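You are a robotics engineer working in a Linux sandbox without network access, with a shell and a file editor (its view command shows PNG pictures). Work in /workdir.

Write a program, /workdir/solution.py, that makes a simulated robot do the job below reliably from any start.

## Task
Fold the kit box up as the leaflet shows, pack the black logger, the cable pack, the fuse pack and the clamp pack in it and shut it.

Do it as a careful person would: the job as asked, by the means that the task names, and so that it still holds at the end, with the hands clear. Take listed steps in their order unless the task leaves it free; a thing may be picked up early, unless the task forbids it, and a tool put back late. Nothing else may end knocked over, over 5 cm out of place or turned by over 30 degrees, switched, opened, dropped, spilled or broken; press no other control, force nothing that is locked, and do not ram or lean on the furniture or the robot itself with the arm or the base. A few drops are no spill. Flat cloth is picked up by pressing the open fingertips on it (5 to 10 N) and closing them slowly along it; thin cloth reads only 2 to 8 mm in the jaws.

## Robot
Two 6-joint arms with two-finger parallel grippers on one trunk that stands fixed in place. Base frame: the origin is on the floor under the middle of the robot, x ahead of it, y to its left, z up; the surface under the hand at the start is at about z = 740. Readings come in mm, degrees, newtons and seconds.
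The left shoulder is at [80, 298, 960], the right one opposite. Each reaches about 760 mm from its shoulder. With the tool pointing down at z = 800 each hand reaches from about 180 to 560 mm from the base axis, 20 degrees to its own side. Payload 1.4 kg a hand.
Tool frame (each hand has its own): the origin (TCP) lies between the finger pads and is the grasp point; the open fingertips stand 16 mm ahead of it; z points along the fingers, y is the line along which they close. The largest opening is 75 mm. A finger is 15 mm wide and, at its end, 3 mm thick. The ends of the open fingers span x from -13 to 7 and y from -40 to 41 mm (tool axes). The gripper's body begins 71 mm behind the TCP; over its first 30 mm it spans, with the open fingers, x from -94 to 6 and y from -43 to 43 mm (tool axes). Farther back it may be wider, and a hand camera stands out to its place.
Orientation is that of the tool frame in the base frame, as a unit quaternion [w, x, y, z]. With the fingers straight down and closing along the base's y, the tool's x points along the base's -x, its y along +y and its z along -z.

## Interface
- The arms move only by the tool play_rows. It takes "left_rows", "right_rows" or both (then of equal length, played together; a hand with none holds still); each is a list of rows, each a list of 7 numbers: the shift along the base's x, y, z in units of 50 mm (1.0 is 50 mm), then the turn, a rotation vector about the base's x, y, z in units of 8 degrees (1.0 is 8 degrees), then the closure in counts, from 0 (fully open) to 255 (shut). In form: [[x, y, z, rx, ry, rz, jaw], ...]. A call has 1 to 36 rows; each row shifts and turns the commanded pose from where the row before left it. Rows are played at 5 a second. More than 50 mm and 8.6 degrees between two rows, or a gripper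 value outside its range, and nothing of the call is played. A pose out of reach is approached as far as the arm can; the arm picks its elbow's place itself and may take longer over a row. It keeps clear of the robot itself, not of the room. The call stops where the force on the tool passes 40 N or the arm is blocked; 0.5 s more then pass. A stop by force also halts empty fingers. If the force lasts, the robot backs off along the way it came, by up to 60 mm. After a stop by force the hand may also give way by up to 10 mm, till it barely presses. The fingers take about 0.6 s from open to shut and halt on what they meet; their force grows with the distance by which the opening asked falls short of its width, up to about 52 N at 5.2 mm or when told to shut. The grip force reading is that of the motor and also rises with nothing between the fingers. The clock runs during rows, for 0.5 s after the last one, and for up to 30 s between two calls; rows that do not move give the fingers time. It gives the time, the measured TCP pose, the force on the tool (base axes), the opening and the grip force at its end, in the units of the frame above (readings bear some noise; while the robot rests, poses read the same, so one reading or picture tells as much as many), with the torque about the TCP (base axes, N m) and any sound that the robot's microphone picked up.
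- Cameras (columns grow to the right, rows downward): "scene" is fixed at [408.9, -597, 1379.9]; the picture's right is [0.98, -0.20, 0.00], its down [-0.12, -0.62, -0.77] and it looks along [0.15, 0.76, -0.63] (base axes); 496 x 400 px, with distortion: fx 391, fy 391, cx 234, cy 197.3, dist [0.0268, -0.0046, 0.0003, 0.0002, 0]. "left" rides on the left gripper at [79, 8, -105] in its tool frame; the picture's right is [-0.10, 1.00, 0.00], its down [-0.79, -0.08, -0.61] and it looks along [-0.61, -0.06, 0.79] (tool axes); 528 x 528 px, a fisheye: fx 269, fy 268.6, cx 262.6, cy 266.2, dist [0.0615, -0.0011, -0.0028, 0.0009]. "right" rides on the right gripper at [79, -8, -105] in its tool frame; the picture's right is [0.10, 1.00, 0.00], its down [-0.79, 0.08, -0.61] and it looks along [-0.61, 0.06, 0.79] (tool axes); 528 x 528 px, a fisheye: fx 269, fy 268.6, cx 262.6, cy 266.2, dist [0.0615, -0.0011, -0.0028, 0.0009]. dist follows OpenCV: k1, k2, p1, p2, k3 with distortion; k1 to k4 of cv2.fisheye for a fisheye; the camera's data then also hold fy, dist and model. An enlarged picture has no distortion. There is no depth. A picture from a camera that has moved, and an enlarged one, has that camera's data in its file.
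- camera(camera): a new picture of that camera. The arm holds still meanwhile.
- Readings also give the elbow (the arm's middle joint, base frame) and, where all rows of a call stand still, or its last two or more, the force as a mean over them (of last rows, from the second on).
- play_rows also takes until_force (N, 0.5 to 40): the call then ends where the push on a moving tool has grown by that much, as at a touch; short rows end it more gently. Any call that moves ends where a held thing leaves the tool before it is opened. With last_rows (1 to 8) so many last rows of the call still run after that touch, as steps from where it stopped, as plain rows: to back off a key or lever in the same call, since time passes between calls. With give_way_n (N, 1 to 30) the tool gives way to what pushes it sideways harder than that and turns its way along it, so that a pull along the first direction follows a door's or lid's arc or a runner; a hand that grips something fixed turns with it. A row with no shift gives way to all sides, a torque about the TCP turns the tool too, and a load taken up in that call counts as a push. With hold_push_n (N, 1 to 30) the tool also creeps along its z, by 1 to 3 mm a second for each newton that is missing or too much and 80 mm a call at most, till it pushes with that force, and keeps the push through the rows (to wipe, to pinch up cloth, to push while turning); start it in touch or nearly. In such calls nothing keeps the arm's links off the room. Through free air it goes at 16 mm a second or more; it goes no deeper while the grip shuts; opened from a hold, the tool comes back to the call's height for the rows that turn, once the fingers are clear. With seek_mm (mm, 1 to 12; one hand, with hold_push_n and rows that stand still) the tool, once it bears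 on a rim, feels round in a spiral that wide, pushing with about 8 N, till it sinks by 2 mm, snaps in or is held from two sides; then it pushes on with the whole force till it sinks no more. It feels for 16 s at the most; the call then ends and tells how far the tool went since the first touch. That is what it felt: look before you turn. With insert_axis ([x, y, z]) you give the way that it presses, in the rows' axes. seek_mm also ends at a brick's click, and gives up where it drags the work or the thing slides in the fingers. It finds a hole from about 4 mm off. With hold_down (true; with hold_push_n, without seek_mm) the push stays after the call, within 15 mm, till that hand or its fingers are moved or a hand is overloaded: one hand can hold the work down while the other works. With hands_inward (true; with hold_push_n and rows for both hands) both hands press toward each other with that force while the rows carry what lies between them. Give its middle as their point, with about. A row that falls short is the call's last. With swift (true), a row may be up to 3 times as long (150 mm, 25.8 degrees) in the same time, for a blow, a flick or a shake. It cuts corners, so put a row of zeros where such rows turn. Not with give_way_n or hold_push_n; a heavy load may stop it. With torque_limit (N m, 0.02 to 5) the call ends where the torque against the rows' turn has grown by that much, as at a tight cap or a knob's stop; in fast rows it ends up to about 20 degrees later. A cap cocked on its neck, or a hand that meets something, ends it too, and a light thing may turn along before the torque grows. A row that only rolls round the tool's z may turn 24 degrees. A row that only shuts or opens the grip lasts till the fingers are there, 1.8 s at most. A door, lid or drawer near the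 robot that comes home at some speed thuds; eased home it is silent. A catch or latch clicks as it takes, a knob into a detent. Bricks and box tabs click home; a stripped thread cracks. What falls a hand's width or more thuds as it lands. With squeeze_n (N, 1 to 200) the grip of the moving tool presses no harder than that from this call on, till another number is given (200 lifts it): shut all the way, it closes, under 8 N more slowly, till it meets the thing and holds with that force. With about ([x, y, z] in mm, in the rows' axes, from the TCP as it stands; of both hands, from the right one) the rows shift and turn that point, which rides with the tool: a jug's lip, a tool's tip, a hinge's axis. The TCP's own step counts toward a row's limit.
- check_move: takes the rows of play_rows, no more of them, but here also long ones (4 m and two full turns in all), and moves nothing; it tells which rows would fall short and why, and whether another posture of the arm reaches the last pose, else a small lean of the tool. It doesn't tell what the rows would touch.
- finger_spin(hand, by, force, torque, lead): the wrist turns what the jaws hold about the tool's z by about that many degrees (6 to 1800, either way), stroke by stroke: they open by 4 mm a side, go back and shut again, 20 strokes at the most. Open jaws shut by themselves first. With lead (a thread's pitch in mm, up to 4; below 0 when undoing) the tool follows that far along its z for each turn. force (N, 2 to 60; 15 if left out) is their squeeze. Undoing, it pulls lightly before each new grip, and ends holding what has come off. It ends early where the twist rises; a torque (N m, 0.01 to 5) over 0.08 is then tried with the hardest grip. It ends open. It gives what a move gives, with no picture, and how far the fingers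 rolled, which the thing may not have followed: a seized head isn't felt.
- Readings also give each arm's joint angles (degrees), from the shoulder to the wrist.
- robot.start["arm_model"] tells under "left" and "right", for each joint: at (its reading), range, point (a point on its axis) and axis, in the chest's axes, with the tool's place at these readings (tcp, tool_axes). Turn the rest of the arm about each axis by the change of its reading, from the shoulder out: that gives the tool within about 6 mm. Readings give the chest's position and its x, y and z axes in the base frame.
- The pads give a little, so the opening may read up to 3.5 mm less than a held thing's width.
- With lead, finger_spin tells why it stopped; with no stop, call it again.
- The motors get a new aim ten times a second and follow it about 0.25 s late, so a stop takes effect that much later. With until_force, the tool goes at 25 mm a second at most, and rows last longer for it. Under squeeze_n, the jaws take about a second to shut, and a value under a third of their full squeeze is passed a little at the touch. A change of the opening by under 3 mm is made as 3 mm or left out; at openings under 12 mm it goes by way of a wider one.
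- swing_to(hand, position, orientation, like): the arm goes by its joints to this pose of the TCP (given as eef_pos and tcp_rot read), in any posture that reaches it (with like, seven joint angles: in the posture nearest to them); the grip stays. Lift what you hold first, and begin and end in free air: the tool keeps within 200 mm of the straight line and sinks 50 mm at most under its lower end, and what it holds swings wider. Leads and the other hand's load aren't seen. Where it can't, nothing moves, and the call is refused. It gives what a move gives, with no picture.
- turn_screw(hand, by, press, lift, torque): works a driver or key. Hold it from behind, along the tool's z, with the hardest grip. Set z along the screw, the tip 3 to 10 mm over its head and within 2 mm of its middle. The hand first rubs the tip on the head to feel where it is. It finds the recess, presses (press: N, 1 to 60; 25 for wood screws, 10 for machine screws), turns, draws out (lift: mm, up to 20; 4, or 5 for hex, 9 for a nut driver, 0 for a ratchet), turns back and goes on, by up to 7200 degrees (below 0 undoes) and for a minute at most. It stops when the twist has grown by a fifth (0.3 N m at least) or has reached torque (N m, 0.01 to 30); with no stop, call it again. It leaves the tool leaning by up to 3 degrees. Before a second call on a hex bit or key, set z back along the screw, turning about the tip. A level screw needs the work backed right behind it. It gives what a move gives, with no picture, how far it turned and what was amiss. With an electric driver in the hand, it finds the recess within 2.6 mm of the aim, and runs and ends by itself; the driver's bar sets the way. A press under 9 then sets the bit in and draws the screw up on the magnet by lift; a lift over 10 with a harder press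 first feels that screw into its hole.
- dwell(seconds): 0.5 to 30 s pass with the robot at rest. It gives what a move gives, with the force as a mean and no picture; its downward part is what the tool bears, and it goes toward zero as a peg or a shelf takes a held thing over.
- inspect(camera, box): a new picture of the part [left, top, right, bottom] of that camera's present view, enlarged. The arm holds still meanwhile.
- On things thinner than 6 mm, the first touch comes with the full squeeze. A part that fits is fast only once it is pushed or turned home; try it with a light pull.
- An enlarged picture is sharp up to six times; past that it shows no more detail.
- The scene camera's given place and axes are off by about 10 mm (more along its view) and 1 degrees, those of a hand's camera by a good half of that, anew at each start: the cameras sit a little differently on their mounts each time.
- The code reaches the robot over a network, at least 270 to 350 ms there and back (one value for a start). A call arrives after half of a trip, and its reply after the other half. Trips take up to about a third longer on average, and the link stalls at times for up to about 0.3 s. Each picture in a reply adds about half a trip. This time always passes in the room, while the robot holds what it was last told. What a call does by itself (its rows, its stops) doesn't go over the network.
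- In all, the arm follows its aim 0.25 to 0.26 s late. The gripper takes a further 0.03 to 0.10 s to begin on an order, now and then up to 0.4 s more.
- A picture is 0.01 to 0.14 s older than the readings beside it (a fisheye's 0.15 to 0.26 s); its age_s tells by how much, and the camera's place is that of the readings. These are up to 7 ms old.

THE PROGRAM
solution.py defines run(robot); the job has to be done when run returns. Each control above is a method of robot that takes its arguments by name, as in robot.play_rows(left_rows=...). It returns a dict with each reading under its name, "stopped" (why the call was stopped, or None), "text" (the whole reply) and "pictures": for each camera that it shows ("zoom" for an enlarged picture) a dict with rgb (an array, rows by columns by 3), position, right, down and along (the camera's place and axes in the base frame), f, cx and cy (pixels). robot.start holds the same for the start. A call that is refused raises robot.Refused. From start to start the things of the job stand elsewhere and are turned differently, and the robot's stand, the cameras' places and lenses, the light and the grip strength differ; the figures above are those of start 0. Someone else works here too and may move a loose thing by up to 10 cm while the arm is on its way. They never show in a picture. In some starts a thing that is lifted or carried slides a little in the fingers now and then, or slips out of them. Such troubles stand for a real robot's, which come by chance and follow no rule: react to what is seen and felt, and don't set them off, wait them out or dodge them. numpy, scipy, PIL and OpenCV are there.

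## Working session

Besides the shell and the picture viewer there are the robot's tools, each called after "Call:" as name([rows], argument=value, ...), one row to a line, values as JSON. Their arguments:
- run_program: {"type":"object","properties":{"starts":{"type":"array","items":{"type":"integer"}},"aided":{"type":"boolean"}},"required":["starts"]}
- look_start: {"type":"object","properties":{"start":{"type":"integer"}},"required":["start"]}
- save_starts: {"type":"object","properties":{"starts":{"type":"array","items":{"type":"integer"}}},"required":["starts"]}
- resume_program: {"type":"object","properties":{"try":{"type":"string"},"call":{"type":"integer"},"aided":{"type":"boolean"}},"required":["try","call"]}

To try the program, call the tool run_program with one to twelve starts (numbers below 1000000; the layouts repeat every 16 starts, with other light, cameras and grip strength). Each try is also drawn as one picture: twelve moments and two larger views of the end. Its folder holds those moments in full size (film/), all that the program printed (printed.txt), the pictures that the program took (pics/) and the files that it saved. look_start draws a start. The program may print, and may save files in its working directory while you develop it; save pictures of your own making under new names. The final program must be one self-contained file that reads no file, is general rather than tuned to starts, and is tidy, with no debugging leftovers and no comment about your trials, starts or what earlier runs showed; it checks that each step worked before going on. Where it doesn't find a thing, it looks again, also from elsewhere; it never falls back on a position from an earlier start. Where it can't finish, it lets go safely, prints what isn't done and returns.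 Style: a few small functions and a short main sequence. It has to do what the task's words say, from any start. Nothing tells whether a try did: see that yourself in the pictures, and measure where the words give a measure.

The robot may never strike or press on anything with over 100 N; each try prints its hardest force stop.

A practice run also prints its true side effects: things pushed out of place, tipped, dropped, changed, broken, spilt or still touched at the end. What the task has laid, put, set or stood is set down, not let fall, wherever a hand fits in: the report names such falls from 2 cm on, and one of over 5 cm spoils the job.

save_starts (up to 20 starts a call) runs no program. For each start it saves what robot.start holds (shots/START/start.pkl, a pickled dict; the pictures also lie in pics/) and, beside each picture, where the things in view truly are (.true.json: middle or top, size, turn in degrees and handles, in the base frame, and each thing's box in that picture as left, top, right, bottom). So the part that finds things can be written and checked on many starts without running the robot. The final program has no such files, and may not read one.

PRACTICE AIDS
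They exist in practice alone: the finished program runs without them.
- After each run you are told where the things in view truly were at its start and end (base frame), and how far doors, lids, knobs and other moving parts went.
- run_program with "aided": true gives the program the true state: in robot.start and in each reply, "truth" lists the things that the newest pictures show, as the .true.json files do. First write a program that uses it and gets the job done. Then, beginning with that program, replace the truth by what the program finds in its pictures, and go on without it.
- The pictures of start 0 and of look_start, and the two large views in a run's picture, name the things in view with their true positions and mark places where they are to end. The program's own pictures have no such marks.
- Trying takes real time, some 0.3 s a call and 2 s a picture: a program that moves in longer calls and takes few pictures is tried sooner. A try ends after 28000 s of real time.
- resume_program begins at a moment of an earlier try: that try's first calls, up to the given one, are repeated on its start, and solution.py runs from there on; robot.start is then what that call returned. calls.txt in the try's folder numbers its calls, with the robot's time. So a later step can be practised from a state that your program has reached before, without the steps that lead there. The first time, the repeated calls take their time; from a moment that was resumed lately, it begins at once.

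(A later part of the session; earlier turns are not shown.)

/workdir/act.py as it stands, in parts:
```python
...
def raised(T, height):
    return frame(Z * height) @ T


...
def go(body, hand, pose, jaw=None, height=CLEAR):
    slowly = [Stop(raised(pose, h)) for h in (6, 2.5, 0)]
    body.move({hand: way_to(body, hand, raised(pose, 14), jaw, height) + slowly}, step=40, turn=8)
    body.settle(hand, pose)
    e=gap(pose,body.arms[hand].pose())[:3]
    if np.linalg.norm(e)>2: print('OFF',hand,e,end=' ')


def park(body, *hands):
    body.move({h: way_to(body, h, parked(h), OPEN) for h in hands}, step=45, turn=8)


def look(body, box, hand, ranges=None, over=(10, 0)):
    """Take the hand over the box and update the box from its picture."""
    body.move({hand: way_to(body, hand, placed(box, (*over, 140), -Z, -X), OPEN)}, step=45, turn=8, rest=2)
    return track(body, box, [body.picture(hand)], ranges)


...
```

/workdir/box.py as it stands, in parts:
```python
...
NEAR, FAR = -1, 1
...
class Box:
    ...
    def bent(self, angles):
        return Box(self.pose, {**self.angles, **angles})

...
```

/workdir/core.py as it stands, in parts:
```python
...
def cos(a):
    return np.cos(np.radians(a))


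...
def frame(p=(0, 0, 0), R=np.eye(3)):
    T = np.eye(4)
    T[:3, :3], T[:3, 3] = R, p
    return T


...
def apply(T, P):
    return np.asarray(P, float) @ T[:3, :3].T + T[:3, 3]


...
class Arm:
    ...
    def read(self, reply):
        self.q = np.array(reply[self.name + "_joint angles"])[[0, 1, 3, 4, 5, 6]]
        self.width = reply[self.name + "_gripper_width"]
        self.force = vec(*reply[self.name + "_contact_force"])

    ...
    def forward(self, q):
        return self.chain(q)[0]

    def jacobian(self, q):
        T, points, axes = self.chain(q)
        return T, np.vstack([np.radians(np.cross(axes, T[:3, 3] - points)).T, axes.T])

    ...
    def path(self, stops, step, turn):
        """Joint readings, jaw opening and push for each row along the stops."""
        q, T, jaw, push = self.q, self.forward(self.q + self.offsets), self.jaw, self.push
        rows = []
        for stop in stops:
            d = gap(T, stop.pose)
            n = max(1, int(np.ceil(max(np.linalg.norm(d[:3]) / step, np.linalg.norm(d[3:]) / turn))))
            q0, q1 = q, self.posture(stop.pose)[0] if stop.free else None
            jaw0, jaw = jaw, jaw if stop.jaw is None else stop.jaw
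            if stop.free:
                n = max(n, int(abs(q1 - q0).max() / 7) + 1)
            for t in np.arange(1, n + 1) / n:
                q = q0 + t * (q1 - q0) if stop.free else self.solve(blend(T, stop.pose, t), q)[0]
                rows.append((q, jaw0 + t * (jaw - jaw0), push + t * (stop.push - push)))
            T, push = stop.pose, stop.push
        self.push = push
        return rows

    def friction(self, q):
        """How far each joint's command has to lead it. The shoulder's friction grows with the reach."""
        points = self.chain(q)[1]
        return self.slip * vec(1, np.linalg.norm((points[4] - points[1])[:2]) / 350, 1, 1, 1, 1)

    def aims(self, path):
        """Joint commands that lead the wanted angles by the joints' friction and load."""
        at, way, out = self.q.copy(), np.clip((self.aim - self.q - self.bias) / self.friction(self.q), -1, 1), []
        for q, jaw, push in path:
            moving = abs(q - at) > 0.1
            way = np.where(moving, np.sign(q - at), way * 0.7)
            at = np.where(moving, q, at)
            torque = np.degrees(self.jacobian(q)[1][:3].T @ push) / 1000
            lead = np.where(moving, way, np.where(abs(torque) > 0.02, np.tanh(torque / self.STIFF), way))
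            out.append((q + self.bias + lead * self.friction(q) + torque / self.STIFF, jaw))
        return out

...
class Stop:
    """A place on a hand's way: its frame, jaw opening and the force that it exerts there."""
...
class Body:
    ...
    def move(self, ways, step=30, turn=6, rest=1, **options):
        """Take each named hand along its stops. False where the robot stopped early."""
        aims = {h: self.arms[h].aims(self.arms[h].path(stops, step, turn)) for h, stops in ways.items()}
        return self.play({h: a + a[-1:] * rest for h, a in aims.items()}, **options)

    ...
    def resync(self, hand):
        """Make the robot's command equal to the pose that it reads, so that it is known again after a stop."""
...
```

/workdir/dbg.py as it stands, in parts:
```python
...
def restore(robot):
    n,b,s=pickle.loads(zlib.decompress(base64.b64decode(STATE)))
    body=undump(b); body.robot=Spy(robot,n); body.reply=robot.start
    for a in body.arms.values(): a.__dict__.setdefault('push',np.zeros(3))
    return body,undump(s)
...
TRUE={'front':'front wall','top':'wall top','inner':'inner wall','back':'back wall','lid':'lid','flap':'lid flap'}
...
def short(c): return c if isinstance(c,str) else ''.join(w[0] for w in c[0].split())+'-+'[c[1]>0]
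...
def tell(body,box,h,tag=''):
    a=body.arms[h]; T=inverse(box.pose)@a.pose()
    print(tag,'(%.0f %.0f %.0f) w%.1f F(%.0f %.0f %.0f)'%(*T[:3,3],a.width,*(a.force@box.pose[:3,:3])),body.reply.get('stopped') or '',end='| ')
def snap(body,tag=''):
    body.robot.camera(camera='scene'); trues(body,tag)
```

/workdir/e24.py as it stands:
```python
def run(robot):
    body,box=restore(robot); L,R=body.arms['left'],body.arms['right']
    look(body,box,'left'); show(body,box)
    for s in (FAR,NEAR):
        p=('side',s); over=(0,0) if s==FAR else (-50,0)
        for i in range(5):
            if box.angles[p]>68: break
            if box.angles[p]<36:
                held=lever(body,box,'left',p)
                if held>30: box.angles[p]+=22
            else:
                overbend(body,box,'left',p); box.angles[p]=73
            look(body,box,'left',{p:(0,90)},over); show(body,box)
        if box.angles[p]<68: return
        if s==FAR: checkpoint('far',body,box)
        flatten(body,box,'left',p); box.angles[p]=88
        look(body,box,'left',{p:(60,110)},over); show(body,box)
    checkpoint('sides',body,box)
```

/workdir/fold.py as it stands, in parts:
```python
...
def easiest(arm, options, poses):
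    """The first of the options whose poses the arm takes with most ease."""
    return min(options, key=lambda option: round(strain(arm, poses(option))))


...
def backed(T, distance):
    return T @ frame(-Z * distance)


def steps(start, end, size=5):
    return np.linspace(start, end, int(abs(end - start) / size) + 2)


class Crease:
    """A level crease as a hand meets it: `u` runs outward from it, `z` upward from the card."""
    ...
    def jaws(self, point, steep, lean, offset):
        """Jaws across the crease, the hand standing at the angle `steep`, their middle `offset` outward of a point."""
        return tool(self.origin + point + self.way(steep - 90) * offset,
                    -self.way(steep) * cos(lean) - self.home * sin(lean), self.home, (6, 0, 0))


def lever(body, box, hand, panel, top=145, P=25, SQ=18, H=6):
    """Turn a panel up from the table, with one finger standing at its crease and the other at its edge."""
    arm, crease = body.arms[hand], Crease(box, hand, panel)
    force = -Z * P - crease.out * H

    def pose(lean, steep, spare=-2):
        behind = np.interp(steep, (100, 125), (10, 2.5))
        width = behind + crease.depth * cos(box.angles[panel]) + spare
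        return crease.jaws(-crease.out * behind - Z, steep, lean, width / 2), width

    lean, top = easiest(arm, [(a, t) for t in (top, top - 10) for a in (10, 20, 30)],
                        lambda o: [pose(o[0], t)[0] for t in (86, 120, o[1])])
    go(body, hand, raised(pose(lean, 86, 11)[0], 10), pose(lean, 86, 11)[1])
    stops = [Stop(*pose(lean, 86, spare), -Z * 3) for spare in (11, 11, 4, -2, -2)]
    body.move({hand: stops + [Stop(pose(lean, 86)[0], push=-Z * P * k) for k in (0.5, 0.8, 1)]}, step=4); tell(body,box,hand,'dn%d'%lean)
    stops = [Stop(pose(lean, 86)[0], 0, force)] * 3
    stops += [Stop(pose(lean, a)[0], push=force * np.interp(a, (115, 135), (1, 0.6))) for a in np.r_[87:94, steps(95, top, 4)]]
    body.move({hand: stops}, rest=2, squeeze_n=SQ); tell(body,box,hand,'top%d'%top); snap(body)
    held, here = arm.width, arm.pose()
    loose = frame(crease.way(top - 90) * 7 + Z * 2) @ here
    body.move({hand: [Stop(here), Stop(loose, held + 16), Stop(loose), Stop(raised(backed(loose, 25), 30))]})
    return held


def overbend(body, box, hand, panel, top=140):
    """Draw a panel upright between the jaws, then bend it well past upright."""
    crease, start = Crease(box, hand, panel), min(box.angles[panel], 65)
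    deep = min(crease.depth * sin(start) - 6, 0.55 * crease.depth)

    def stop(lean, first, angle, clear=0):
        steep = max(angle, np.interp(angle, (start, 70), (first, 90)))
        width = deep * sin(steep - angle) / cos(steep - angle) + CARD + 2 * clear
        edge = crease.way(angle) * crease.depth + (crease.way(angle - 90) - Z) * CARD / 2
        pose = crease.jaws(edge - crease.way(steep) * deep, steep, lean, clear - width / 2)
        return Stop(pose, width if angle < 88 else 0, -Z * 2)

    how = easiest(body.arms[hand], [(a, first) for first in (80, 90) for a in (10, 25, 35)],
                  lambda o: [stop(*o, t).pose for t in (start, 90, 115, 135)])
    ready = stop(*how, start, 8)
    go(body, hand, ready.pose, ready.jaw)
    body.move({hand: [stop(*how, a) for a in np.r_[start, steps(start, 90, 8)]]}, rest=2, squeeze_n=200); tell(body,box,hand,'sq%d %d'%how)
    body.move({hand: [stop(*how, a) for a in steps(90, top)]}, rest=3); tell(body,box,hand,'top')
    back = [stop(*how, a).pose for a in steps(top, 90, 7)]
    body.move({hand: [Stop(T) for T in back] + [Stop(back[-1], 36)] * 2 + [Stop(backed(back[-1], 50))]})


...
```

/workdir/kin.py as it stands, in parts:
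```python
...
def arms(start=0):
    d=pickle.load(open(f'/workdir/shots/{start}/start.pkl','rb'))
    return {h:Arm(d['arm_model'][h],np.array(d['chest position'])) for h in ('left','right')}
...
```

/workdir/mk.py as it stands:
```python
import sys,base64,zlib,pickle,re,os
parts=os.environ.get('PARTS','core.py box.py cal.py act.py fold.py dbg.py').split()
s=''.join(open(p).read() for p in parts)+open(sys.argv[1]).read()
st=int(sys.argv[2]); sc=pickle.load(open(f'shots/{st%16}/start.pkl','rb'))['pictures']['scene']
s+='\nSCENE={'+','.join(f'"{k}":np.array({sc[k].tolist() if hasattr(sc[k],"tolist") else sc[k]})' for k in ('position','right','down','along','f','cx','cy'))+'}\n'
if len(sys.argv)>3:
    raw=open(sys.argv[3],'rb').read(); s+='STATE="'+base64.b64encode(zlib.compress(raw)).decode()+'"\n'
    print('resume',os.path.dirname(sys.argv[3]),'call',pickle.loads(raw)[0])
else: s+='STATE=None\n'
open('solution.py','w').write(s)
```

Call:
resume_program(try="028_start13", call=69, aided=true)

```text
start 13: the program ran to its end; ended at 303 s after 54 calls; force stops 0; side effects: none; picture: runs/047_start13/film.png
truly, at the start (base frame, mm): kit box middle [443.0, 120.0, 741.0], turned -173.0 degrees; black logger middle [343.0, -296.0, 749.0], turned 59.0 degrees; kit box inside top [443.0, 119.0, 743.0], turned -173.0 degrees; cable pack middle [537.0, -328.0, 749.0], turned 2.0 degrees; fuse pack middle [352.0, 429.0, 748.0], turned 20.0 degrees; clamp pack middle [482.0, 400.0, 749.0], turned -171.0 degrees; kit box right front ear middle [315.0, 218.0, 741.0], turned to -0.0 degrees (shut 90.0, open 0.0); kit box right side middle [328.0, 107.0, 741.0], turned to 0.0 degrees (shut 90.0, open 0.0); kit box right back ear middle [341.0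, -3.0, 741.0], turned to 0.0 degrees (shut 90.0, open 0.0); kit box right lid wing middle [364.0, -111.0, 741.0], turned to 0.0 degrees (shut 90.0, open 0.0); kit box front wall middle [430.0, 231.0, 741.0], turned to -0.0 degrees (shut 90.0, open 0.0); kit box wall top middle [427.0, 258.0, 741.0], turned to -0.0 degrees (shut 90.0, open 0.0); kit box inner wall middle [423.0, 286.0, 741.0], turned to -0.0 degrees (shut 90.0, open 0.0); kit box back wall middle [456.0, 10.0, 741.0], turned to -0.0 degrees (shut 90.0, open 0.0); kit box lid middle [468.0, -96.0, 741.0], turned to 0.0 degrees (shut 90.0, open 0.0); kit box lid flap middle [480.0, -196.0, 741.0], turned to 0.0 degrees (shut 90.0, open 0.0)
truly, at the end (base frame, mm): kit box middle [363.0, 103.0, 741.0], turned 178.0 degrees; black logger middle [343.0, -296.0, 749.0], turned 59.0 degrees; kit box inside top [363.0, 101.0, 743.0], turned 178.0 degrees; cable pack middle [537.0, -328.0, 749.0], turned 2.0 degrees; fuse pack middle [352.0, 429.0, 748.0], turned 20.0 degrees; clamp pack middle [482.0, 400.0, 749.0], turned -171.0 degrees; kit box left side middle [471.0, 99.0, 760.0], turned to 47.8 degrees (shut 90.0, open 0.0); kit box back wall middle [359.0, -8.0, 742.0], turned to 0.0 degrees (shut 90.0, open 0.0); kit box front wall middle [368.0, 214.0, 742.0], turned to 0.1 degrees (shut 90.0, open 0.0); kit box left back ear middle [467.0, -12.0, 760.0], turned to 0.0 degrees (shut 90.0, open 0.0); kit box right side middle [247.0, 108.0, 742.0], turned to 0.1 degrees (shut 90.0, open 0.0); kit box left front ear middle [476.0, 211.0, 760.0], turned to 0.0 degrees (shut 90.0, open 0.0); kit box wall top middle [369.0, 242.0, 742.0], turned to 0.2 degrees (shut 90.0, open 0.0); kit box right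 back ear middle [243.0, -3.0, 742.0], turned to 0.4 degrees (shut 90.0, open 0.0); kit box inner wall middle [370.0, 270.0, 742.0], turned to -0.0 degrees (shut 90.0, open 0.0); kit box right front ear middle [252.0, 220.0, 742.0], turned to 0.1 degrees (shut 90.0, open 0.0)
truly, parts that move: kit box right front ear turns from 90 (shut) to 0 (open) degrees: -0 at the start, -0 to 0.1 on the way, 0.1 at the end; kit box right side turns from 90 (shut) to 0 (open) degrees: 0 at the start, 0 to 0.1 on the way, 0.1 at the end; kit box right back ear turns from 90 (shut) to 0 (open) degrees: 0 at the start, 0 to 0.4 on the way, 0.4 at the end; kit box right lid wing turns from 90 (shut) to 0 (open) degrees: 0 at the start, 0 to 0 on the way, 0 at the end; kit box front wall turns from 90 (shut) to 0 (open) degrees: -0 at the start, -0 to 0.4 on the way, 0.1 at the end; kit box wall top turns from 90 (shut) to 0 (open) degrees: -0 at the start, -0 to 0.4 on the way, 0.2 at the end; kit box inner wall turns from 90 (shut) to 0 (open) degrees: -0 at the start, -0 to -0 on the way, -0 at the end; kit box back wall turns from 90 (shut) to 0 (open) degrees: -0 at the start, -0.1 to 0.1 on the way, 0 at the end
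[71]  379.2 97.8 0.9 (188, 239) ([384.0, 94.0], 0.0, 0) 
OFF left [ 0.9 -1.5  1.9] dn10 (116 23 -1) w56.8 F(-1 -2 25) | top145 (83 24 4) w0.0 F(-1 -1 14) | [79]  ([380.0, 96.0, 741.0], 0.0, 0) 
[82]  376.4 101.0 0.7 (184, 234) ([380.0, 96.0], 0.0, 0) 
OFF left [-2.  -0.4  0.3] dn10 (114 23 -1) w57.5 F(-1 -1 25) | top145 (84 24 5) w0.0 F(-3 -1 14) | [90]  ([376.0, 98.0, 742.0], -1.0, 0) 
[93]  371.9 102.8 0.2 (178, 232) ([376.0, 98.0], -1.0, 0) 
dn10 (115 25 -1) w57.4 F(2 -1 26) | top145 (85 26 6) w0.6 F(-1 -1 14) | [101]  ([372.0, 100.0, 741.0], -1.0, 0) 
[104]  368.3 104.6 -0.4 (179, 230) ([372.0, 100.0], -1.0, 0) 
dn10 (115 24 -1) w57.3 F(2 -2 24) | top145 (96 23 22) w44.2 F(0 -0 16) | [109]  ([370.0, 102.0, 741.0], -2.0, 0) s+=58
[112]  365.1 106.2 -1.0 (177, 234) ([369.0, 102.0], -2.0, 0) s+=27/28
dn10 (113 24 -1) w52.4 F(2 -2 26) | top145 (95 23 23) w34.3 F(-3 -0 17) | [120]  ([369.0, 103.0, 741.0], -2.0, 0) s+=92
[123]  360.4 107.1 -1.5 (174, 205) ([363.0, 103.0], -2.0, 0) s+=47/48
```

```bash
cd /workdir && cat > e25.py <<'E'
def trial(body,box,hand,panel,behind,H,P,SQ,t0):
    arm, crease = body.arms[hand], Crease(box, hand, panel)
    force = -Z * P - crease.out * H
    def pose(steep, spare=-2):
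        width = behind + crease.depth + spare
        return crease.jaws(-crease.out * behind - Z, steep, 10, width / 2), width
    def ab(tag):
        T=arm.pose(); u=[(apply(T,(6,k*arm.width/2,0))-crease.origin) for k in (1,-1)]; u.sort(key=lambda p:p@crease.out)
        print(tag,'A%.0f,%.1f B%.0f,%.1f g%.0f'%(u[0]@crease.out,u[0][2],u[1]@crease.out,u[1][2],body.reply[hand+'_grip_force']),end=' | ')
    go(body, hand, raised(pose(86, 8)[0], 10), pose(86, 8)[1])
    stops = [Stop(*pose(86, spare), -Z * 3) for spare in (8, 8, 4, -2, -2)]
    body.move({hand: stops}, step=4); ab('touch')
    body.move({hand:[Stop(pose(t0)[0], push=force * k) for k in (0.5, 0.8, 1)]}); ab('dn')
    body.move({hand: [Stop(pose(t0)[0], 0, force)] * 3}, rest=2,squeeze_n=SQ); ab('sq')
    for a in (91,94,98):
        body.move({hand: [Stop(pose(a-1.5)[0], 0, force),Stop(pose(a)[0], 0, force)]}); ab(str(a))
    snap(body)
    here=arm.pose(); body.move({hand:[Stop(here),Stop(raised(here,3),arm.width+12),Stop(raised(here,40))]})
def run(robot):
    body,box=restore(robot); L,R=body.arms['left'],body.arms['right']
    for par in ((10,6,25,18,86),(10,6,25,18,86),(10,10,25,18,88),(10,10,25,18,88),(16,10,25,18,89),(16,10,25,18,89)):
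        look(body,box,'left'); print(par,end=' ')
        trial(body,box,'left',('side',FAR),*par)
E
python3 mk.py e25.py 13 runs/028_start13/ck_placed.pkl
```

```text
resume runs/028_start13 call 69
```

Call:
resume_program(try="028_start13", call=69, aided=true)

```text
start 13: the program ran to its end; ended at 335 s after 85 calls; force stops 1, the hardest at 40 N; side effects: none; picture: runs/048_start13/film.png
truly, at the start (base frame, mm): kit box middle [443.0, 120.0, 741.0], turned -173.0 degrees; black logger middle [343.0, -296.0, 749.0], turned 59.0 degrees; kit box inside top [443.0, 119.0, 743.0], turned -173.0 degrees; cable pack middle [537.0, -328.0, 749.0], turned 2.0 degrees; fuse pack middle [352.0, 429.0, 748.0], turned 20.0 degrees; clamp pack middle [482.0, 400.0, 749.0], turned -171.0 degrees; kit box right front ear middle [315.0, 218.0, 741.0], turned to -0.0 degrees (shut 90.0, open 0.0); kit box right side middle [328.0, 107.0, 741.0], turned to 0.0 degrees (shut 90.0, open 0.0); kit box right back ear middle [341.0, -3.0, 741.0], turned to 0.0 degrees (shut 90.0, open 0.0); kit box right lid wing middle [364.0, -111.0, 741.0], turned to 0.0 degrees (shut 90.0, open 0.0); kit box front wall middle [430.0, 231.0, 741.0], turned to -0.0 degrees (shut 90.0, open 0.0); kit box wall top middle [427.0, 258.0, 741.0], turned to -0.0 degrees (shut 90.0, open 0.0); kit box inner wall middle [423.0, 286.0, 741.0], turned to -0.0 degrees (shut 90.0, open 0.0); kit box back wall middle [456.0, 10.0, 741.0], turned to -0.0 degrees (shut 90.0, open 0.0); kit box lid middle [468.0, -96.0, 741.0], turned to 0.0 degrees (shut 90.0, open 0.0); kit box lid flap middle [480.0, -196.0, 741.0], turned to 0.0 degrees (shut 90.0, open 0.0)
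truly, at the end (base frame, mm): kit box middle [321.0, 97.0, 742.0], turned -177.0 degrees; black logger middle [343.0, -296.0, 749.0], turned 59.0 degrees; kit box inside top [321.0, 95.0, 743.0], turned -177.0 degrees; cable pack middle [537.0, -328.0, 749.0], turned 2.0 degrees; fuse pack middle [352.0, 429.0, 748.0], turned 20.0 degrees; clamp pack middle [482.0, 400.0, 749.0], turned -171.0 degrees; kit box left side middle [437.0, 103.0, 742.0], turned to 0.1 degrees (shut 90.0, open 0.0); kit box left front ear middle [430.0, 216.0, 742.0], turned to 0.2 degrees (shut 90.0, open 0.0); kit box front wall middle [315.0, 208.0, 742.0], turned to 0.0 degrees (shut 90.0, open 0.0); kit box left back ear middle [444.0, -7.0, 742.0], turned to 0.1 degrees (shut 90.0, open 0.0); kit box wall top middle [313.0, 236.0, 742.0], turned to 0.3 degrees (shut 90.0, open 0.0); kit box inner wall middle [311.0, 263.0, 742.0], turned to -0.0 degrees (shut 90.0, open 0.0); kit box back wall middle [328.0, -14.0, 742.0], turned to -0.0 degrees (shut 90.0, open 0.0); kit box right side middle [205.0, 90.0, 742.0], turned to 0.1 degrees (shut 90.0, open 0.0); kit box lid flap middle [340.0, -222.0, 742.0], turned to 0.2 degrees (shut 90.0, open 0.0); kit box right front ear middle [199.0, 202.0, 742.0], turned to 0.0 degrees (shut 90.0, open 0.0)
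truly, parts that move: kit box right front ear turns from 90 (shut) to 0 (open) degrees: -0 at the start, -0 to 0.1 on the way, 0 at the end; kit box right side turns from 90 (shut) to 0 (open) degrees: 0 at the start, 0 to 0.1 on the way, 0.1 at the end; kit box right back ear turns from 90 (shut) to 0 (open) degrees: 0 at the start, 0 to 0.4 on the way, 0.3 at the end; kit box right lid wing turns from 90 (shut) to 0 (open) degrees: 0 at the start, 0 to 0 on the way, 0 at the end; kit box front wall turns from 90 (shut) to 0 (open) degrees: -0 at the start, -0 to 0.2 on the way, 0 at the end; kit box wall top turns from 90 (shut) to 0 (open) degrees: -0 at the start, -0 to 0.4 on the way, 0.3 at the end; kit box inner wall turns from 90 (shut) to 0 (open) degrees: -0 at the start, -0 to -0 on the way, -0 at the end; kit box back wall turns from 90 (shut) to 0 (open) degrees: -0 at the start, -0.1 to 0.1 on the way, -0 at the end
(10, 6, 25, 18, 86) OFF left [ 2.  -0.9 -0.7] touch A-1,2.3 B56,-0.2 g0 | dn A-8,-5.5 B49,-9.1 g0 | sq A-4,-6.3 B45,-9.6 g16 | 91 A-3,-2.1 B45,-0.7 g14 | 94 A-3,-2.0 B45,2.0 g15 | 98 A-2,-1.6 B44,5.7 g14 | [83]  ([385.0, 95.0, 741.0], 0.0, 0) s+=12
(10, 6, 25, 18, 86) OFF left [-2.7  1.1 -1.6] touch A-4,2.9 B53,-0.3 g0 | dn A-11,-6.1 B45,-10.2 g0 | sq A-7,-5.0 B44,-8.4 g15 | 91 A-6,-1.5 B45,-0.3 g16 | 94 A-7,-1.6 B44,1.7 g16 | 98 A-7,-2.0 B43,4.9 g15 | [98]  ([380.0, 96.0, 741.0], 0.0, 0) s+=12
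(10, 10, 25, 18, 88) touch A-4,2.3 B53,-0.6 g0 | dn A-15,-7.9 B41,-11.2 g0 | sq A-15,-7.4 B38,-10.9 g15 | 91 A-20,-1.9 B30,-3.3 g16 | 94 A-21,-2.2 B30,-1.0 g14 | 98 A-21,-2.4 B29,2.3 g16 | [113]  ([359.0, 97.0, 741.0], 1.0, 0) s+=9
(10, 10, 25, 18, 88) touch A-4,1.5 B53,-1.1 g1 | dn A-17,-7.5 B40,-11.1 g0 | sq A-17,-7.4 B37,-11.0 g15 | TEXT 121 ['stopped in row 3 (left hand): the force on the tool passed its limit at 40 N (the readings are from after the stop); the commanded pose is now the measured one'] []
91 A-10,1.8 B42,0.5 g3 | 94 A-17,-2.6 B30,-0.9 g16 | 98 A-16,-2.6 B30,2.1 g15 | [124]  ([342.0, 97.0, 741.0], 2.0, 0) s+=9
(16, 10, 25, 18, 89) LAG left [-0.  -0.7  0.2 -1.8 -0.1 -0.2] [ 24.5  49.1  85.   44.7  76.3 -63.2] OFF left [-1.1  1.8 -1.8] touch A-10,2.6 B53,-1.0 g0 | dn A-22,-7.1 B40,-10.3 g0 | sq A-23,-7.1 B36,-10.3 g16 | 91 A-20,-2.3 B39,-2.4 g16 | 94 A-20,-1.9 B38,0.9 g14 | 98 A-20,-2.1 B37,4.9 g16 | [139]  ([334.0, 97.0, 741.0], 3.0, 0) s+=12
(16, 10, 25, 18, 89) touch A-10,2.4 B53,-1.3 g0 | dn A-21,-6.9 B41,-10.0 g0 | sq A-21,-7.0 B37,-10.4 g14 | 91 A-18,-1.6 B40,-1.5 g17 | 94 A-19,-1.9 B40,0.9 g15 | 98 A-19,-2.0 B39,5.0 g16 | [153]  ([327.0, 97.0, 741.0], 3.0, 0) s+=12
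```

```bash
cd /workdir && python3 - <<'E'
s=open('core.py').read()
s=s.replace('''        """Joint readings, jaw opening and push for each row along the stops."""
        q, T, jaw, push = self.q, self.forward(self.q + self.offsets), self.jaw, self.push
        rows = []
''','''        """Joint readings, jaw opening and push for each row along the stops.

        A hand that is pressing goes on from where it was sent, since its links are bent."""
        if not self.push.any():
            self.plan = self.q
            self.way = np.clip((self.aim - self.q - self.bias) / self.friction(self.q), -1, 1)
        q, T, jaw, push = self.plan, self.forward(self.plan + self.offsets), self.jaw, self.push
        rows = []
''')
s=s.replace('''        at, way, out = self.q.copy(), np.clip((self.aim - self.q - self.bias) / self.friction(self.q), -1, 1), []
        for q, jaw, push in path:
            moving = abs(q - at) > 0.1
            way = np.where(moving, np.sign(q - at), way * 0.7)
            at = np.where(moving, q, at)
            torque = np.degrees(self.jacobian(q)[1][:3].T @ push) / 1000
            lead = np.where(moving, way, np.where(abs(torque) > 0.02, np.tanh(torque / self.STIFF), way))
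''','''        out = []
        for q, jaw, push in path:
            moving = abs(q - self.plan) > 0.1
            self.way = np.where(moving, np.sign(q - self.plan), self.way * 0.7)
            self.plan = np.where(moving, q, self.plan)
            torque = np.degrees(self.jacobian(q)[1][:3].T @ push) / 1000
            lead = np.where(moving | (abs(torque) < 0.02), self.way, np.tanh(torque / self.STIFF))
''')
open('core.py','w').write(s)
s=open('fold.py').read()
i=s.index('def lever'); j=s.index('def overbend')
s=s[:i]+'''def lever(body, box, hand, panel, top=145, P=25, SQ=18, H=6):
    """Turn a panel up from the table, with one finger standing at its crease and the other at its edge."""
    arm, crease = body.arms[hand], Crease(box, hand, panel)
    force, span = -Z * P - crease.out * H, crease.depth * cos(box.angles[panel])

    def pose(lean, steep, spare=-2):
        behind = np.interp(steep, (100, 125), (15, 2.5))
        return crease.jaws(-crease.out * (behind + max(spare, 0) / 3), steep, lean, (behind + span + spare) / 2)

    lean, top = easiest(arm, [(a, t) for t in (top, top - 10) for a in (10, 20, 30)],
                        lambda o: [pose(o[0], t) for t in (86, 120, o[1])])
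    ready = pose(lean, 86, 9)
    go(body, hand, raised(ready, 8), span + 24)
    body.move({hand: [Stop(ready, push=force * k) for k in (0.1, 0.4, 0.7, 1)]}, step=4); tell(body,box,hand,'dn%d'%lean)
    body.move({hand: [Stop(pose(lean, 86), 0, force)]}, rest=5, squeeze_n=SQ); tell(body,box,hand,'sq')
    stops = [Stop(pose(lean, a), push=force * np.interp(a, (115, 135), (1, 0.6))) for a in np.r_[87:94, steps(95, top, 4)]]
    body.move({hand: stops}, rest=2); tell(body,box,hand,'top%d'%top); snap(body)
    held, here = arm.width, arm.pose()
    loose = frame(crease.way(top - 90) * 7 + Z * 5) @ here
    body.move({hand: [Stop(raised(here, 3)), Stop(loose, held + 16), Stop(loose), Stop(raised(backed(loose, 25), 30))]})
    return held


'''+s[j:]
open('fold.py','w').write(s)
E
sed -i 's/    for a in body.arms.values(): a.__dict__.setdefault(.push.,np.zeros(3))/    for a in body.arms.values(): a.__dict__.setdefault("push",np.zeros(3)); a.__dict__.setdefault("plan",a.q); a.__dict__.setdefault("way",np.zeros(6))/' dbg.py; grep -n setdefault dbg.py
sed -i 's/for i in range(5):/for i in range(6):/' e24.py
python3 mk.py e24.py 13 runs/028_start13/ck_placed.pkl
```

```text
34:    for a in body.arms.values(): a.__dict__.setdefault("push",np.zeros(3)); a.__dict__.setdefault("plan",a.q); a.__dict__.setdefault("way",np.zeros(6))
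resume runs/028_start13 call 69
```

Call:
resume_program(try="028_start13", call=69, aided=true)

```text
start 13: the program ran to its end; ended at 343 s after 74 calls; force stops 1, the hardest at 40 N; side effects: none; picture: runs/049_start13/film.png
truly, at the start (base frame, mm): kit box middle [443.0, 120.0, 741.0], turned -173.0 degrees; black logger middle [343.0, -296.0, 749.0], turned 59.0 degrees; kit box inside top [443.0, 119.0, 743.0], turned -173.0 degrees; cable pack middle [537.0, -328.0, 749.0], turned 2.0 degrees; fuse pack middle [352.0, 429.0, 748.0], turned 20.0 degrees; clamp pack middle [482.0, 400.0, 749.0], turned -171.0 degrees; kit box right front ear middle [315.0, 218.0, 741.0], turned to -0.0 degrees (shut 90.0, open 0.0); kit box right side middle [328.0, 107.0, 741.0], turned to 0.0 degrees (shut 90.0, open 0.0); kit box right back ear middle [341.0, -3.0, 741.0], turned to 0.0 degrees (shut 90.0, open 0.0); kit box right lid wing middle [364.0, -111.0, 741.0], turned to 0.0 degrees (shut 90.0, open 0.0); kit box front wall middle [430.0, 231.0, 741.0], turned to -0.0 degrees (shut 90.0, open 0.0); kit box wall top middle [427.0, 258.0, 741.0], turned to -0.0 degrees (shut 90.0, open 0.0); kit box inner wall middle [423.0, 286.0, 741.0], turned to -0.0 degrees (shut 90.0, open 0.0); kit box back wall middle [456.0, 10.0, 741.0], turned to -0.0 degrees (shut 90.0, open 0.0); kit box lid middle [468.0, -96.0, 741.0], turned to 0.0 degrees (shut 90.0, open 0.0); kit box lid flap middle [480.0, -196.0, 741.0], turned to 0.0 degrees (shut 90.0, open 0.0)
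truly, at the end (base frame, mm): kit box middle [392.0, 95.0, 742.0], turned 176.0 degrees; black logger middle [343.0, -296.0, 749.0], turned 59.0 degrees; kit box inside top [392.0, 93.0, 743.0], turned 176.0 degrees; cable pack middle [537.0, -328.0, 749.0], turned 2.0 degrees; fuse pack middle [352.0, 429.0, 748.0], turned 20.0 degrees; clamp pack middle [482.0, 400.0, 749.0], turned -171.0 degrees; kit box right side middle [276.0, 103.0, 742.0], turned to 0.1 degrees (shut 90.0, open 0.0); kit box back wall middle [384.0, -16.0, 742.0], turned to -0.0 degrees (shut 90.0, open 0.0); kit box front wall middle [400.0, 206.0, 742.0], turned to 0.1 degrees (shut 90.0, open 0.0); kit box left side middle [508.0, 87.0, 742.0], turned to 0.1 degrees (shut 90.0, open 0.0); kit box wall top middle [402.0, 234.0, 742.0], turned to 0.2 degrees (shut 90.0, open 0.0); kit box right back ear middle [269.0, -7.0, 742.0], turned to 0.5 degrees (shut 90.0, open 0.0); kit box right front ear middle [285.0, 216.0, 742.0], turned to 0.1 degrees (shut 90.0, open 0.0); kit box left back ear middle [500.0, -24.0, 742.0], turned to 0.5 degrees (shut 90.0, open 0.0); kit box left front ear middle [516.0, 199.0, 742.0], turned to 1.0 degrees (shut 90.0, open 0.0); kit box inner wall middle [404.0, 261.0, 742.0], turned to -0.0 degrees (shut 90.0, open 0.0)
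truly, parts that move: kit box right front ear turns from 90 (shut) to 0 (open) degrees: -0 at the start, -0 to 0.1 on the way, 0.1 at the end; kit box right side turns from 90 (shut) to 0 (open) degrees: 0 at the start, 0 to 0.1 on the way, 0.1 at the end; kit box right back ear turns from 90 (shut) to 0 (open) degrees: 0 at the start, 0 to 0.6 on the way, 0.5 at the end; kit box right lid wing turns from 90 (shut) to 0 (open) degrees: 0 at the start, 0 to 0 on the way, 0 at the end; kit box front wall turns from 90 (shut) to 0 (open) degrees: -0 at the start, -0 to 0.3 on the way, 0.1 at the end; kit box wall top turns from 90 (shut) to 0 (open) degrees: -0 at the start, -0 to 0.4 on the way, 0.2 at the end; kit box inner wall turns from 90 (shut) to 0 (open) degrees: -0 at the start, -0 to -0 on the way, -0 at the end; kit box back wall turns from 90 (shut) to 0 (open) degrees: -0 at the start, -0.1 to -0 on the way, -0 at the end
 (hand on something outside); the commanded pose is now the measured one| [116]  ([393.0, 97.0, 741.0], -4.0, 0) 
[119]  385.8 100.6 -2.9 (187, 239) ([391.0, 96.0], -4.0, 0) 
LAG left [-0.   0.  -0.  -2.1 -0.4 -0. ] [ 23.3  60.8  61.7  57.2  76.6 -70.6] LAG left [-0.   0.3 -0.3 -1.7  0.2 -0. ] [ 23.3  61.4  60.6  56.7  76.4 -70.6] OFF left [ 3.9 -2.4 -0.5] TEXT 125 ['stopped in row 7 (left hand): the arm was blocked (hand on something outside); the commanded pose is now the measured one'] []
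dn10 (113 21 7) w74.8 F(-2 0 7) stopped in row 7 (left hand): the arm was blocked (hand on something outside); the commanded pose is now the measured one| TEXT 126 ['stopped in row 6 (left hand): the arm was blocked (hand on something outside); the commanded pose is now the measured one'] []
sq (122 20 5) w53.1 F(3 1 1) stopped in row 6 (left hand): the arm was blocked (hand on something outside); the commanded pose is now the measured one| TEXT 127 ['stopped in row 25 (left hand): the arm was blocked (hand on something outside); the commanded pose is now the measured one'] []
top145 (94 22 8) w0.0 F(-0 1 1) stopped in row 25 (left hand): the arm was blocked (hand on something outside); the commanded pose is now the measured one| [128]  ([393.0, 96.0, 741.0], -4.0, 0) 
[131]  386.4 99.7 -3.1 (191, 243) ([391.0, 95.0], -4.0, 0) 
LAG left [-0.1  1.  -1.  -1.7 -0.1 -0. ] [ 23.5  60.6  61.7  57.2  76.3 -70.3] LAG left [-0.   0.4 -0.4  4.3  0.   0. ] [ 23.2  61.2  60.6  56.5  76.4 -71.1] OFF left [ 3.2 -0.9 -0.9] TEXT 137 ['stopped in row 8 (left hand): the arm was blocked (hand on something outside); the commanded pose is now the measured one'] []
dn10 (112 21 7) w74.8 F(-1 -0 7) stopped in row 8 (left hand): the arm was blocked (hand on something outside); the commanded pose is now the measured one| TEXT 138 ['stopped in row 6 (left hand): the arm was blocked (hand on something outside); the commanded pose is now the measured one'] []
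sq (120 21 5) w53.8 F(-2 0 6) stopped in row 6 (left hand): the arm was blocked (hand on something outside); the commanded pose is now the measured one| TEXT 139 ['stopped in row 25 (left hand): the arm was blocked (hand on something outside); the commanded pose is now the measured one'] []
top145 (94 23 8) w0.0 F(0 1 1) stopped in row 25 (left hand): the arm was blocked (hand on something outside); the commanded pose is now the measured one| [140]  ([394.0, 96.0, 741.0], -4.0, 0) 
[143]  388.6 99.2 -3.4 (193, 243) ([392.0, 95.0], -4.0, 0)
```

```bash
cd /workdir && head -c 2200 runs/049_start13/printed.txt
```

```text
[71]  379.2 97.8 0.9 (188, 239) ([384.0, 94.0], 0.0, 0) 
OFF left [2.9 1.3 2.6] dn10 (102 26 -2) w75.0 F(3 -1 26) | sq (110 26 1) w58.7 F(8 -2 17) | top145 (79 27 5) w0.0 F(-4 -2 14) | [80]  ([382.0, 96.0, 741.0], 0.0, 0) 
[83]  377.5 101.0 0.4 (184, 240) ([382.0, 96.0], 0.0, 0) 
OFF left [ 1.1 -0.1  2.4] dn10 (102 24 -4) w74.8 F(2 -1 26) | sq (109 23 0) w58.2 F(7 -0 17) | TEXT 91 ['stopped in row 19 (left hand): the force on the tool passed its limit at 40 N (the readings are from after the stop); the commanded pose is now the measured one'] []
top145 (90 25 14) w22.3 F(-3 0 6) stopped in row 19 (left hand): the force on the tool passed its limit at 40 N (the readings are from after the stop); the commanded pose is now the measured one| [92]  ([379.0, 98.0, 741.0], -1.0, 0) 
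[95]  373.6 102.2 0.4 (186, 244) ([377.0, 97.0], -1.0, 0) 
LAG left [ 0.   0.5  2.3 -8.   0.9 -0. ] [ 22.8  56.8  69.2  54.5  75.4 -67.7] LAG left [ 0.3  0.5  1.5 -6.   1.3 -0. ] [ 23.   56.6  69.8  50.8  75.7 -67.6] LAG left [ 0.  -1.5  2.1 -2.   0.   0.6] [ 23.1  58.   67.2  54.   75.8 -68.3] LAG left [ 0.  -0.5  0.  -1.   2.3  0. ] [ 23.   57.7  67.3  53.6  76.  -68.2] OFF left [ 1.9 -2.1 -0. ] TEXT 101 ['stopped in row 8 (left hand): the arm was blocked (hand on something outside); the commanded pose is now the measured one'] []
dn10 (111 20 8) w72.7 F(-1 1 7) stopped in row 8 (left hand): the arm was blocked (hand on something outside); the commanded pose is now the measured one| sq (116 21 1) w42.3 F(2 -1 23) | TEXT 103 ['stopped in row 23 (left hand): the arm was blocked; the commanded pose is now the measured one'] []
top145 (93 24 8) w0.0 F(-0 0 3) stopped in row 23 (left hand): the arm was blocked; the commanded pose is now the measured one| [104]  ([391.0, 96.0, 741.0], -3.0, 0) 
[107]  386.1 99.5 -2.2 (189, 245) ([390.0, 96.0], -3.0, 0) 
LAG left [-0.  -0.3  0.3 -2.3 -0.3 -0. ] [ 23.4  61.2  61.   56.2  76.5 -70. ] TEXT 113 ['stopped in row 8 (left hand): the arm was blocked (hand on something outside); the commanded pose is now the measured one'] []
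dn10 (109 22 8) w74.8 F(-1 1 7) stopped in row 8 (left hand): the arm was blocked (hand on something outside); the commanded pose 
```

```bash
cd /workdir && cat > e25.py <<'E'
def trial(body,box,hand,panel,SQ,P=23,H=7,behind=16):
    arm, crease = body.arms[hand], Crease(box, hand, panel)
    force = -Z * P - crease.out * H; width=behind+crease.depth
    def pose(steep, out=-5, w=width-2):
        return crease.jaws(crease.out * (out-behind), steep, 10, w / 2)
    def ab(tag):
        T=arm.pose(); u=[(apply(T,(6,k*arm.width/2,0))-crease.origin) for k in (1,-1)]; u.sort(key=lambda p:p@crease.out)
        print(tag,'A%.0f B%.0f,%.0f F%.0f'%(u[0]@crease.out,u[1]@crease.out,u[1][2],arm.force[2]),end='|')
    go(body, hand, raised(pose(85, 7), 8), width)
    light=-Z*3
    body.move({hand: [Stop(pose(85,7),push=light)]*2+[Stop(pose(85,u),push=light-crease.out*3) for u in (4,1,-2,-5,-5)]}, step=4); ab('in')
    body.move({hand:[Stop(pose(a), push=force * k) for a,k in ((86,0.4), (87,0.7), (88,1))]}); ab('dn')
    body.move({hand: [Stop(pose(88), 0, force)]}, rest=5,squeeze_n=SQ); ab('sq g%.0f'%body.reply[hand+'_grip_force'])
    last=88
    for a in (95,100,105,112):
        ok=body.move({hand: [Stop(pose(t), 0, force) for t in steps(last,a,1.5)]}); last=a
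        body.robot.camera(camera='scene'); th=body.robot.truth[TRUE[panel]]['now']; ab('%d:%.0f'%(a,th))
        if not ok or arm.width<25: break
    print()
    here=arm.pose(); body.move({hand:[Stop(raised(here,3)),Stop(raised(here,9),arm.width+12),Stop(raised(here,50))]})
    if not ok: body.resync(hand)
    return th>15
def run(robot):
    body,box=restore(robot); L,R=body.arms['left'],body.arms['right']
    for hand,panel in (('left',('side',FAR)),('left',('side',NEAR)),('right',('wing',FAR)),('right',('wing',NEAR)),('right','flap')):
        if panel==('wing',FAR): park(body,'left')
        for SQ in (15,19,23,27):
            look(body,box,hand,over=(10,0) if hand=='left' else (10,-200)); print(short(panel),SQ,end=' ')
            if trial(body,box,hand,panel,SQ): box.angles[panel]=7; break
E
python3 mk.py e25.py 13 runs/028_start13/ck_placed.pkl
```

```text
resume runs/028_start13 call 69
```

Call:
resume_program(try="028_start13", call=69, aided=true)

```text
start 13: the program ran to its end; ended at 703 s after 243 calls; force stops 1, the hardest at 40 N; side effects: kit box left dust is still touched; picture: runs/050_start13/film.png
truly, at the start (base frame, mm): kit box middle [443.0, 120.0, 741.0], turned -173.0 degrees; black logger middle [343.0, -296.0, 749.0], turned 59.0 degrees; kit box inside top [443.0, 119.0, 743.0], turned -173.0 degrees; cable pack middle [537.0, -328.0, 749.0], turned 2.0 degrees; fuse pack middle [352.0, 429.0, 748.0], turned 20.0 degrees; clamp pack middle [482.0, 400.0, 749.0], turned -171.0 degrees; kit box right front ear middle [315.0, 218.0, 741.0], turned to -0.0 degrees (shut 90.0, open 0.0); kit box right side middle [328.0, 107.0, 741.0], turned to 0.0 degrees (shut 90.0, open 0.0); kit box right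 back ear middle [341.0, -3.0, 741.0], turned to 0.0 degrees (shut 90.0, open 0.0); kit box right lid wing middle [364.0, -111.0, 741.0], turned to 0.0 degrees (shut 90.0, open 0.0); kit box front wall middle [430.0, 231.0, 741.0], turned to -0.0 degrees (shut 90.0, open 0.0); kit box wall top middle [427.0, 258.0, 741.0], turned to -0.0 degrees (shut 90.0, open 0.0); kit box inner wall middle [423.0, 286.0, 741.0], turned to -0.0 degrees (shut 90.0, open 0.0); kit box back wall middle [456.0, 10.0, 741.0], turned to -0.0 degrees (shut 90.0, open 0.0); kit box lid middle [468.0, -96.0, 741.0], turned to 0.0 degrees (shut 90.0, open 0.0); kit box lid flap middle [480.0, -196.0, 741.0], turned to 0.0 degrees (shut 90.0, open 0.0)
truly, at the end (base frame, mm): kit box middle [-24.0, 283.0, 87.0], turned 53.0 degrees; black logger middle [343.0, -296.0, 749.0], turned 59.0 degrees; kit box inside top [-23.0, 281.0, 86.0], turned 53.0 degrees; cable pack middle [537.0, -328.0, 749.0], turned 2.0 degrees; fuse pack middle [352.0, 429.0, 748.0], turned 20.0 degrees; clamp pack middle [482.0, 400.0, 749.0], turned -171.0 degrees
truly, parts that move: kit box right front ear turns from 90 (shut) to 0 (open) degrees: -0 at the start, -0 to 0.3 on the way, 0.2 at the end; kit box right side turns from 90 (shut) to 0 (open) degrees: 0 at the start, 0 to 31.9 on the way, 11.7 at the end; kit box right back ear turns from 90 (shut) to 0 (open) degrees: 0 at the start, 0 to 0.3 on the way, 0.2 at the end; kit box right lid wing turns from 90 (shut) to 0 (open) degrees: 0 at the start, 0 to 0.2 on the way, 0.2 at the end; kit box front wall turns from 90 (shut) to 0 (open) degrees: -0 at the start, -0.1 to 1.1 on the way, -0 at the end; kit box wall top turns from 90 (shut) to 0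 (open) degrees: -0 at the start, -0 to 0.4 on the way, 0.2 at the end; kit box inner wall turns from 90 (shut) to 0 (open) degrees: -0 at the start, -0 to -0 on the way, -0 at the end; kit box back wall turns from 90 (shut) to 0 (open) degrees: -0 at the start, -0.2 to 0.9 on the way, 0 at the end
r as the arm can: row 1 (row 1: joint 5 at its end (1 is at the shoulder); short by 39.0 mm and 7.0 degrees)'] []
TEXT 290 ["right hand out of reach, approached as far as the arm can: row 14 (row 14: the arm would meet the robot's body; short by 5.0 mm and 0.0 degrees)"] []
TEXT 291 ["right hand out of reach, approached as far as the arm can: row 14 (row 14: the arm would meet the robot's body; short by 5.0 mm and 0.0 degrees)"] []
in A-182 B-127,81 F-0|TEXT 292 ["right hand out of reach, approached as far as the arm can: row 2 (row 2: the arm would meet the robot's body; short by 7.0 mm and 1.0 degrees)"] []
dn A-170 B-114,75 F1|TEXT 293 ["right hand out of reach, approached as far as the arm can: row 1 (row 1: the arm would meet the robot's body; short by 10.0 mm and 1.0 degrees)"] []
sq g0 A-160 B-120,75 F0|95:0 A-148 B-148,85 F0|
TEXT 297 ['right hand out of reach, approached as far as the arm can: row 1 (row 1: joint 6 at its end (1 is at the shoulder); short by 22.0 mm and 5.0 degrees)'] []
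flap 27 TEXT 299 ['right hand out of reach, approached as far as the arm can: row 1 (row 1: joint 6 at its end (1 is at the shoulder); short by 21.0 mm and 7.0 degrees)'] []
TEXT 300 ['right hand out of reach, approached as far as the arm can: row 6 (row 6: joint 4 at its end (1 is at the shoulder); short by 13.0 mm and 4.0 degrees)'] []
LAG right [-127.7  -19.6   77.6   27.7 -152.9  -80. ] [ 90.2  19.2 133.8 -78.  174.2  33. ] TEXT 301 ['right hand out of reach, approached as far as the arm can: row 2 (row 2: joint 4 at its end (1 is at the shoulder); short by 8.0 mm and 5.0 degrees)'] []
LAG right [-193.8  -24.9   86.9  104.7   -0.   -78.7] [ 89.9  20.4 132.8 -77.8 174.2  29.5] TEXT 302 ['right hand out of reach, approached as far as the arm can: row 1 (row 1: joint 4 at its end (1 is at the shoulder); short by 6.0 mm and 7.0 degrees)'] []
LAG right [ -0.  -27.3   0.  183.6  -0.    4. ] [ 89.9  20.7 132.7 -76.4 174.2  27.9] TEXT 303 ['right hand out of reach, approached as far as the arm can: row 2 (row 2: joint 4 at its end (1 is at the shoulder); short by 12.0 mm and 8.0 degrees)'] []
LAG right [-326.6  -30.    99.6  267.2   -0.     3. ] [ 89.3  21.  132.5 -77.3 174.1  29.6] OFF right [-67.3 303.7 254.2] TEXT 304 ['right hand out of reach, approached as far as the arm can: row 1 (row 1: joint 4, 5 at its end (1 is at the shoulder); short by 10.0 mm and 3.0 degrees)'] []
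in A-166 B-112,88 F0|dn A-160 B-105,73 F0|sq g0 A-142 B-124,77 F1|95:0 A-144 B-144,84 F-0|
```

```bash
cd /workdir && head -c 3600 runs/050_start13/printed.txt | cut -c1-420
```

```text
s+ 15 LAG left [-0.1 -0.2  1.5 -1.3  0.1 -0. ] [ 22.4  60.6  62.2  56.3  75.5 -67.6] OFF left [ 4.  -1.7  5.2] in A-12 B54,-1 F8|dn A-27 B39,-4 F16|sq g14 A-28 B34,-8 F25|95:7 A-32 B29,1 F18|100:13 A-32 B28,6 F20|105:20 A-32 B26,11 F20|TEXT 86 ['stopped in row 7 (left hand): the arm was blocked (hand on something outside); the commanded pose is now the measured one'] []
112:9 A-16 B17,16 F3|
s+ 19 LAG left [-0.  -0.   0.2 -1.4 -0.  -0. ] [ 22.9  55.8  71.5  52.2  76.2 -65.6] OFF left [ 0.8 -1.4  1.6] in A-10 B54,1 F8|dn A-14 B50,-2 F18|sq g5 A-8 B32,-6 F23|95:6 A-2 B0,-2 F20|
s+ 23 OFF left [ 2.4 -0.7  1.7] in A-9 B57,1 F9|dn A-13 B53,-1 F19|sq g5 A-4 B28,-6 F25|TEXT 113 ['stopped in row 4 (left hand): the force on the tool passed its limit at 40 N (the readings are from after the stop); the commanded pose is now the measured one'] []
95:1 A8 B24,2 F3|
s+ 27 OFF left [-5.4  0.5 -1.5] in A-16 B50,-1 F10|dn A-20 B46,-3 F20|sq g25 A-11 B35,-5 F24|95:16 A-17 B23,3 F18|100:20 A-16 B22,6 F20|105:26 A-17 B20,10 F21|112:32 A-18 B17,15 F22|
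s- 15 in A-30 B36,-4 F0|dn A-30 B36,-4 F16|sq g14 A-32 B34,-4 F20|95:10 A-31 B35,4 F17|100:16 A-31 B34,9 F18|105:23 A-30 B32,14 F18|112:32 A-26 B28,21 F17|
w+ 15 in A-14 B45,-2 F8|dn A-22 B36,-3 F18|sq g16 A-23 B30,-6 F25|95:10 A-23 B30,3 F19|100:0 A-22 B13,4 F19|105:0 A-21 B-21,-2 F21|
w+ 19 OFF right [-3.7 -1.5 -0.5] in A-14 B44,-1 F6|dn A-18 B40,-3 F18|sq g15 A-19 B34,-5 F25|95:1 A-17 B7,-0 F20|
w+ 23 in A-12 B47,-1 F6|dn A-20 B38,-3 F17|sq g21 A-20 B32,-5 F25|95:10 A-12 B30,3 F16|100:14 A-9 B26,6 F17|105:19 A-10 B24,9 F17|112:25 A-15 B18,12 F17|
w- 15 TEXT 197 ["right hand out of reach, approached as far as the arm can: row 15 (row 15: the arm would meet the robot's body; short by 8.0 mm and 0.0 degrees)"] []
TEXT 198 ["right hand out of reach, approached as far as the arm can: row 2 (row 2: the arm would meet the robot's body; short by 36.0 mm and 0.0 degrees)"] []
LAG right [  0.   27.1  13.2 -39.4   0.    0.5] [ 57.2   3.1 133.9  31.5  90.9 -19.6] TEXT 199 ["right hand out of reach, approached as far as the arm can: row 2 (row 2: the arm would meet the robot's body; short by 34.0 mm and 0.0 degrees)"] []
TEXT 200 ["right hand out of reach, approached as far as the arm can: row 2 (row 2: the arm would meet the robot's body; short by 31.0 mm and 0.0 degrees)"] []
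TEXT 201 ["right hand out of reach, approached as far as the arm can: row 2 (row 2: the arm would meet the robot's body; short by 26.0 mm and 0.0 degrees)"] []
OFF right [ 3.   1.4 78.9] in A-93 B-34,201 F-0|dn A-98 B-39,200 F2|sq g0 A-83 B-47,185 F-0|95:0 A-75 B-75,200 F-2|
TEXT 207 ['right hand out of reach, approached as far as the arm can: row 2 (row 2: joint 4 at its end (1 is at the shoulder); short by 18.0 mm and 0.0 degrees)'] []
w- 19 TEXT 210 ["right hand out of reach, approached as far as the arm can: row 16 (row 16: the arm would meet the robot's body; short by 21.0 mm and 0.0 degrees)"] []
TEXT 211 ["right hand out of reach, approached as far as the arm can: row 2 (row 2: the arm would meet the robot's body; short by 26.0 mm and 1.0 degrees)"] []
LAG right [  0.    0.   15.7 -25.1  -0.   -0. ] [ 56.8  10.2 132.5  23.9  91.8 -18.8] TEXT 212 ["right hand out of reach, approached as far as the arm can: row 2 (row 2: the arm would meet the robot's body; short by 29.0 mm and 2.0 degrees)"] []
LAG right [  0.    0.   22.6 -36.1  -0.   -0. ] [ 56.8  10.2 132.7  23.7  91.8 -18.8] TEXT 213 ["right hand out of reach, approached as far as the arm can: row 2 (row 2: the arm would meet the robot's body; short by 27.0 mm and 1.0 degrees)"] []
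T
```

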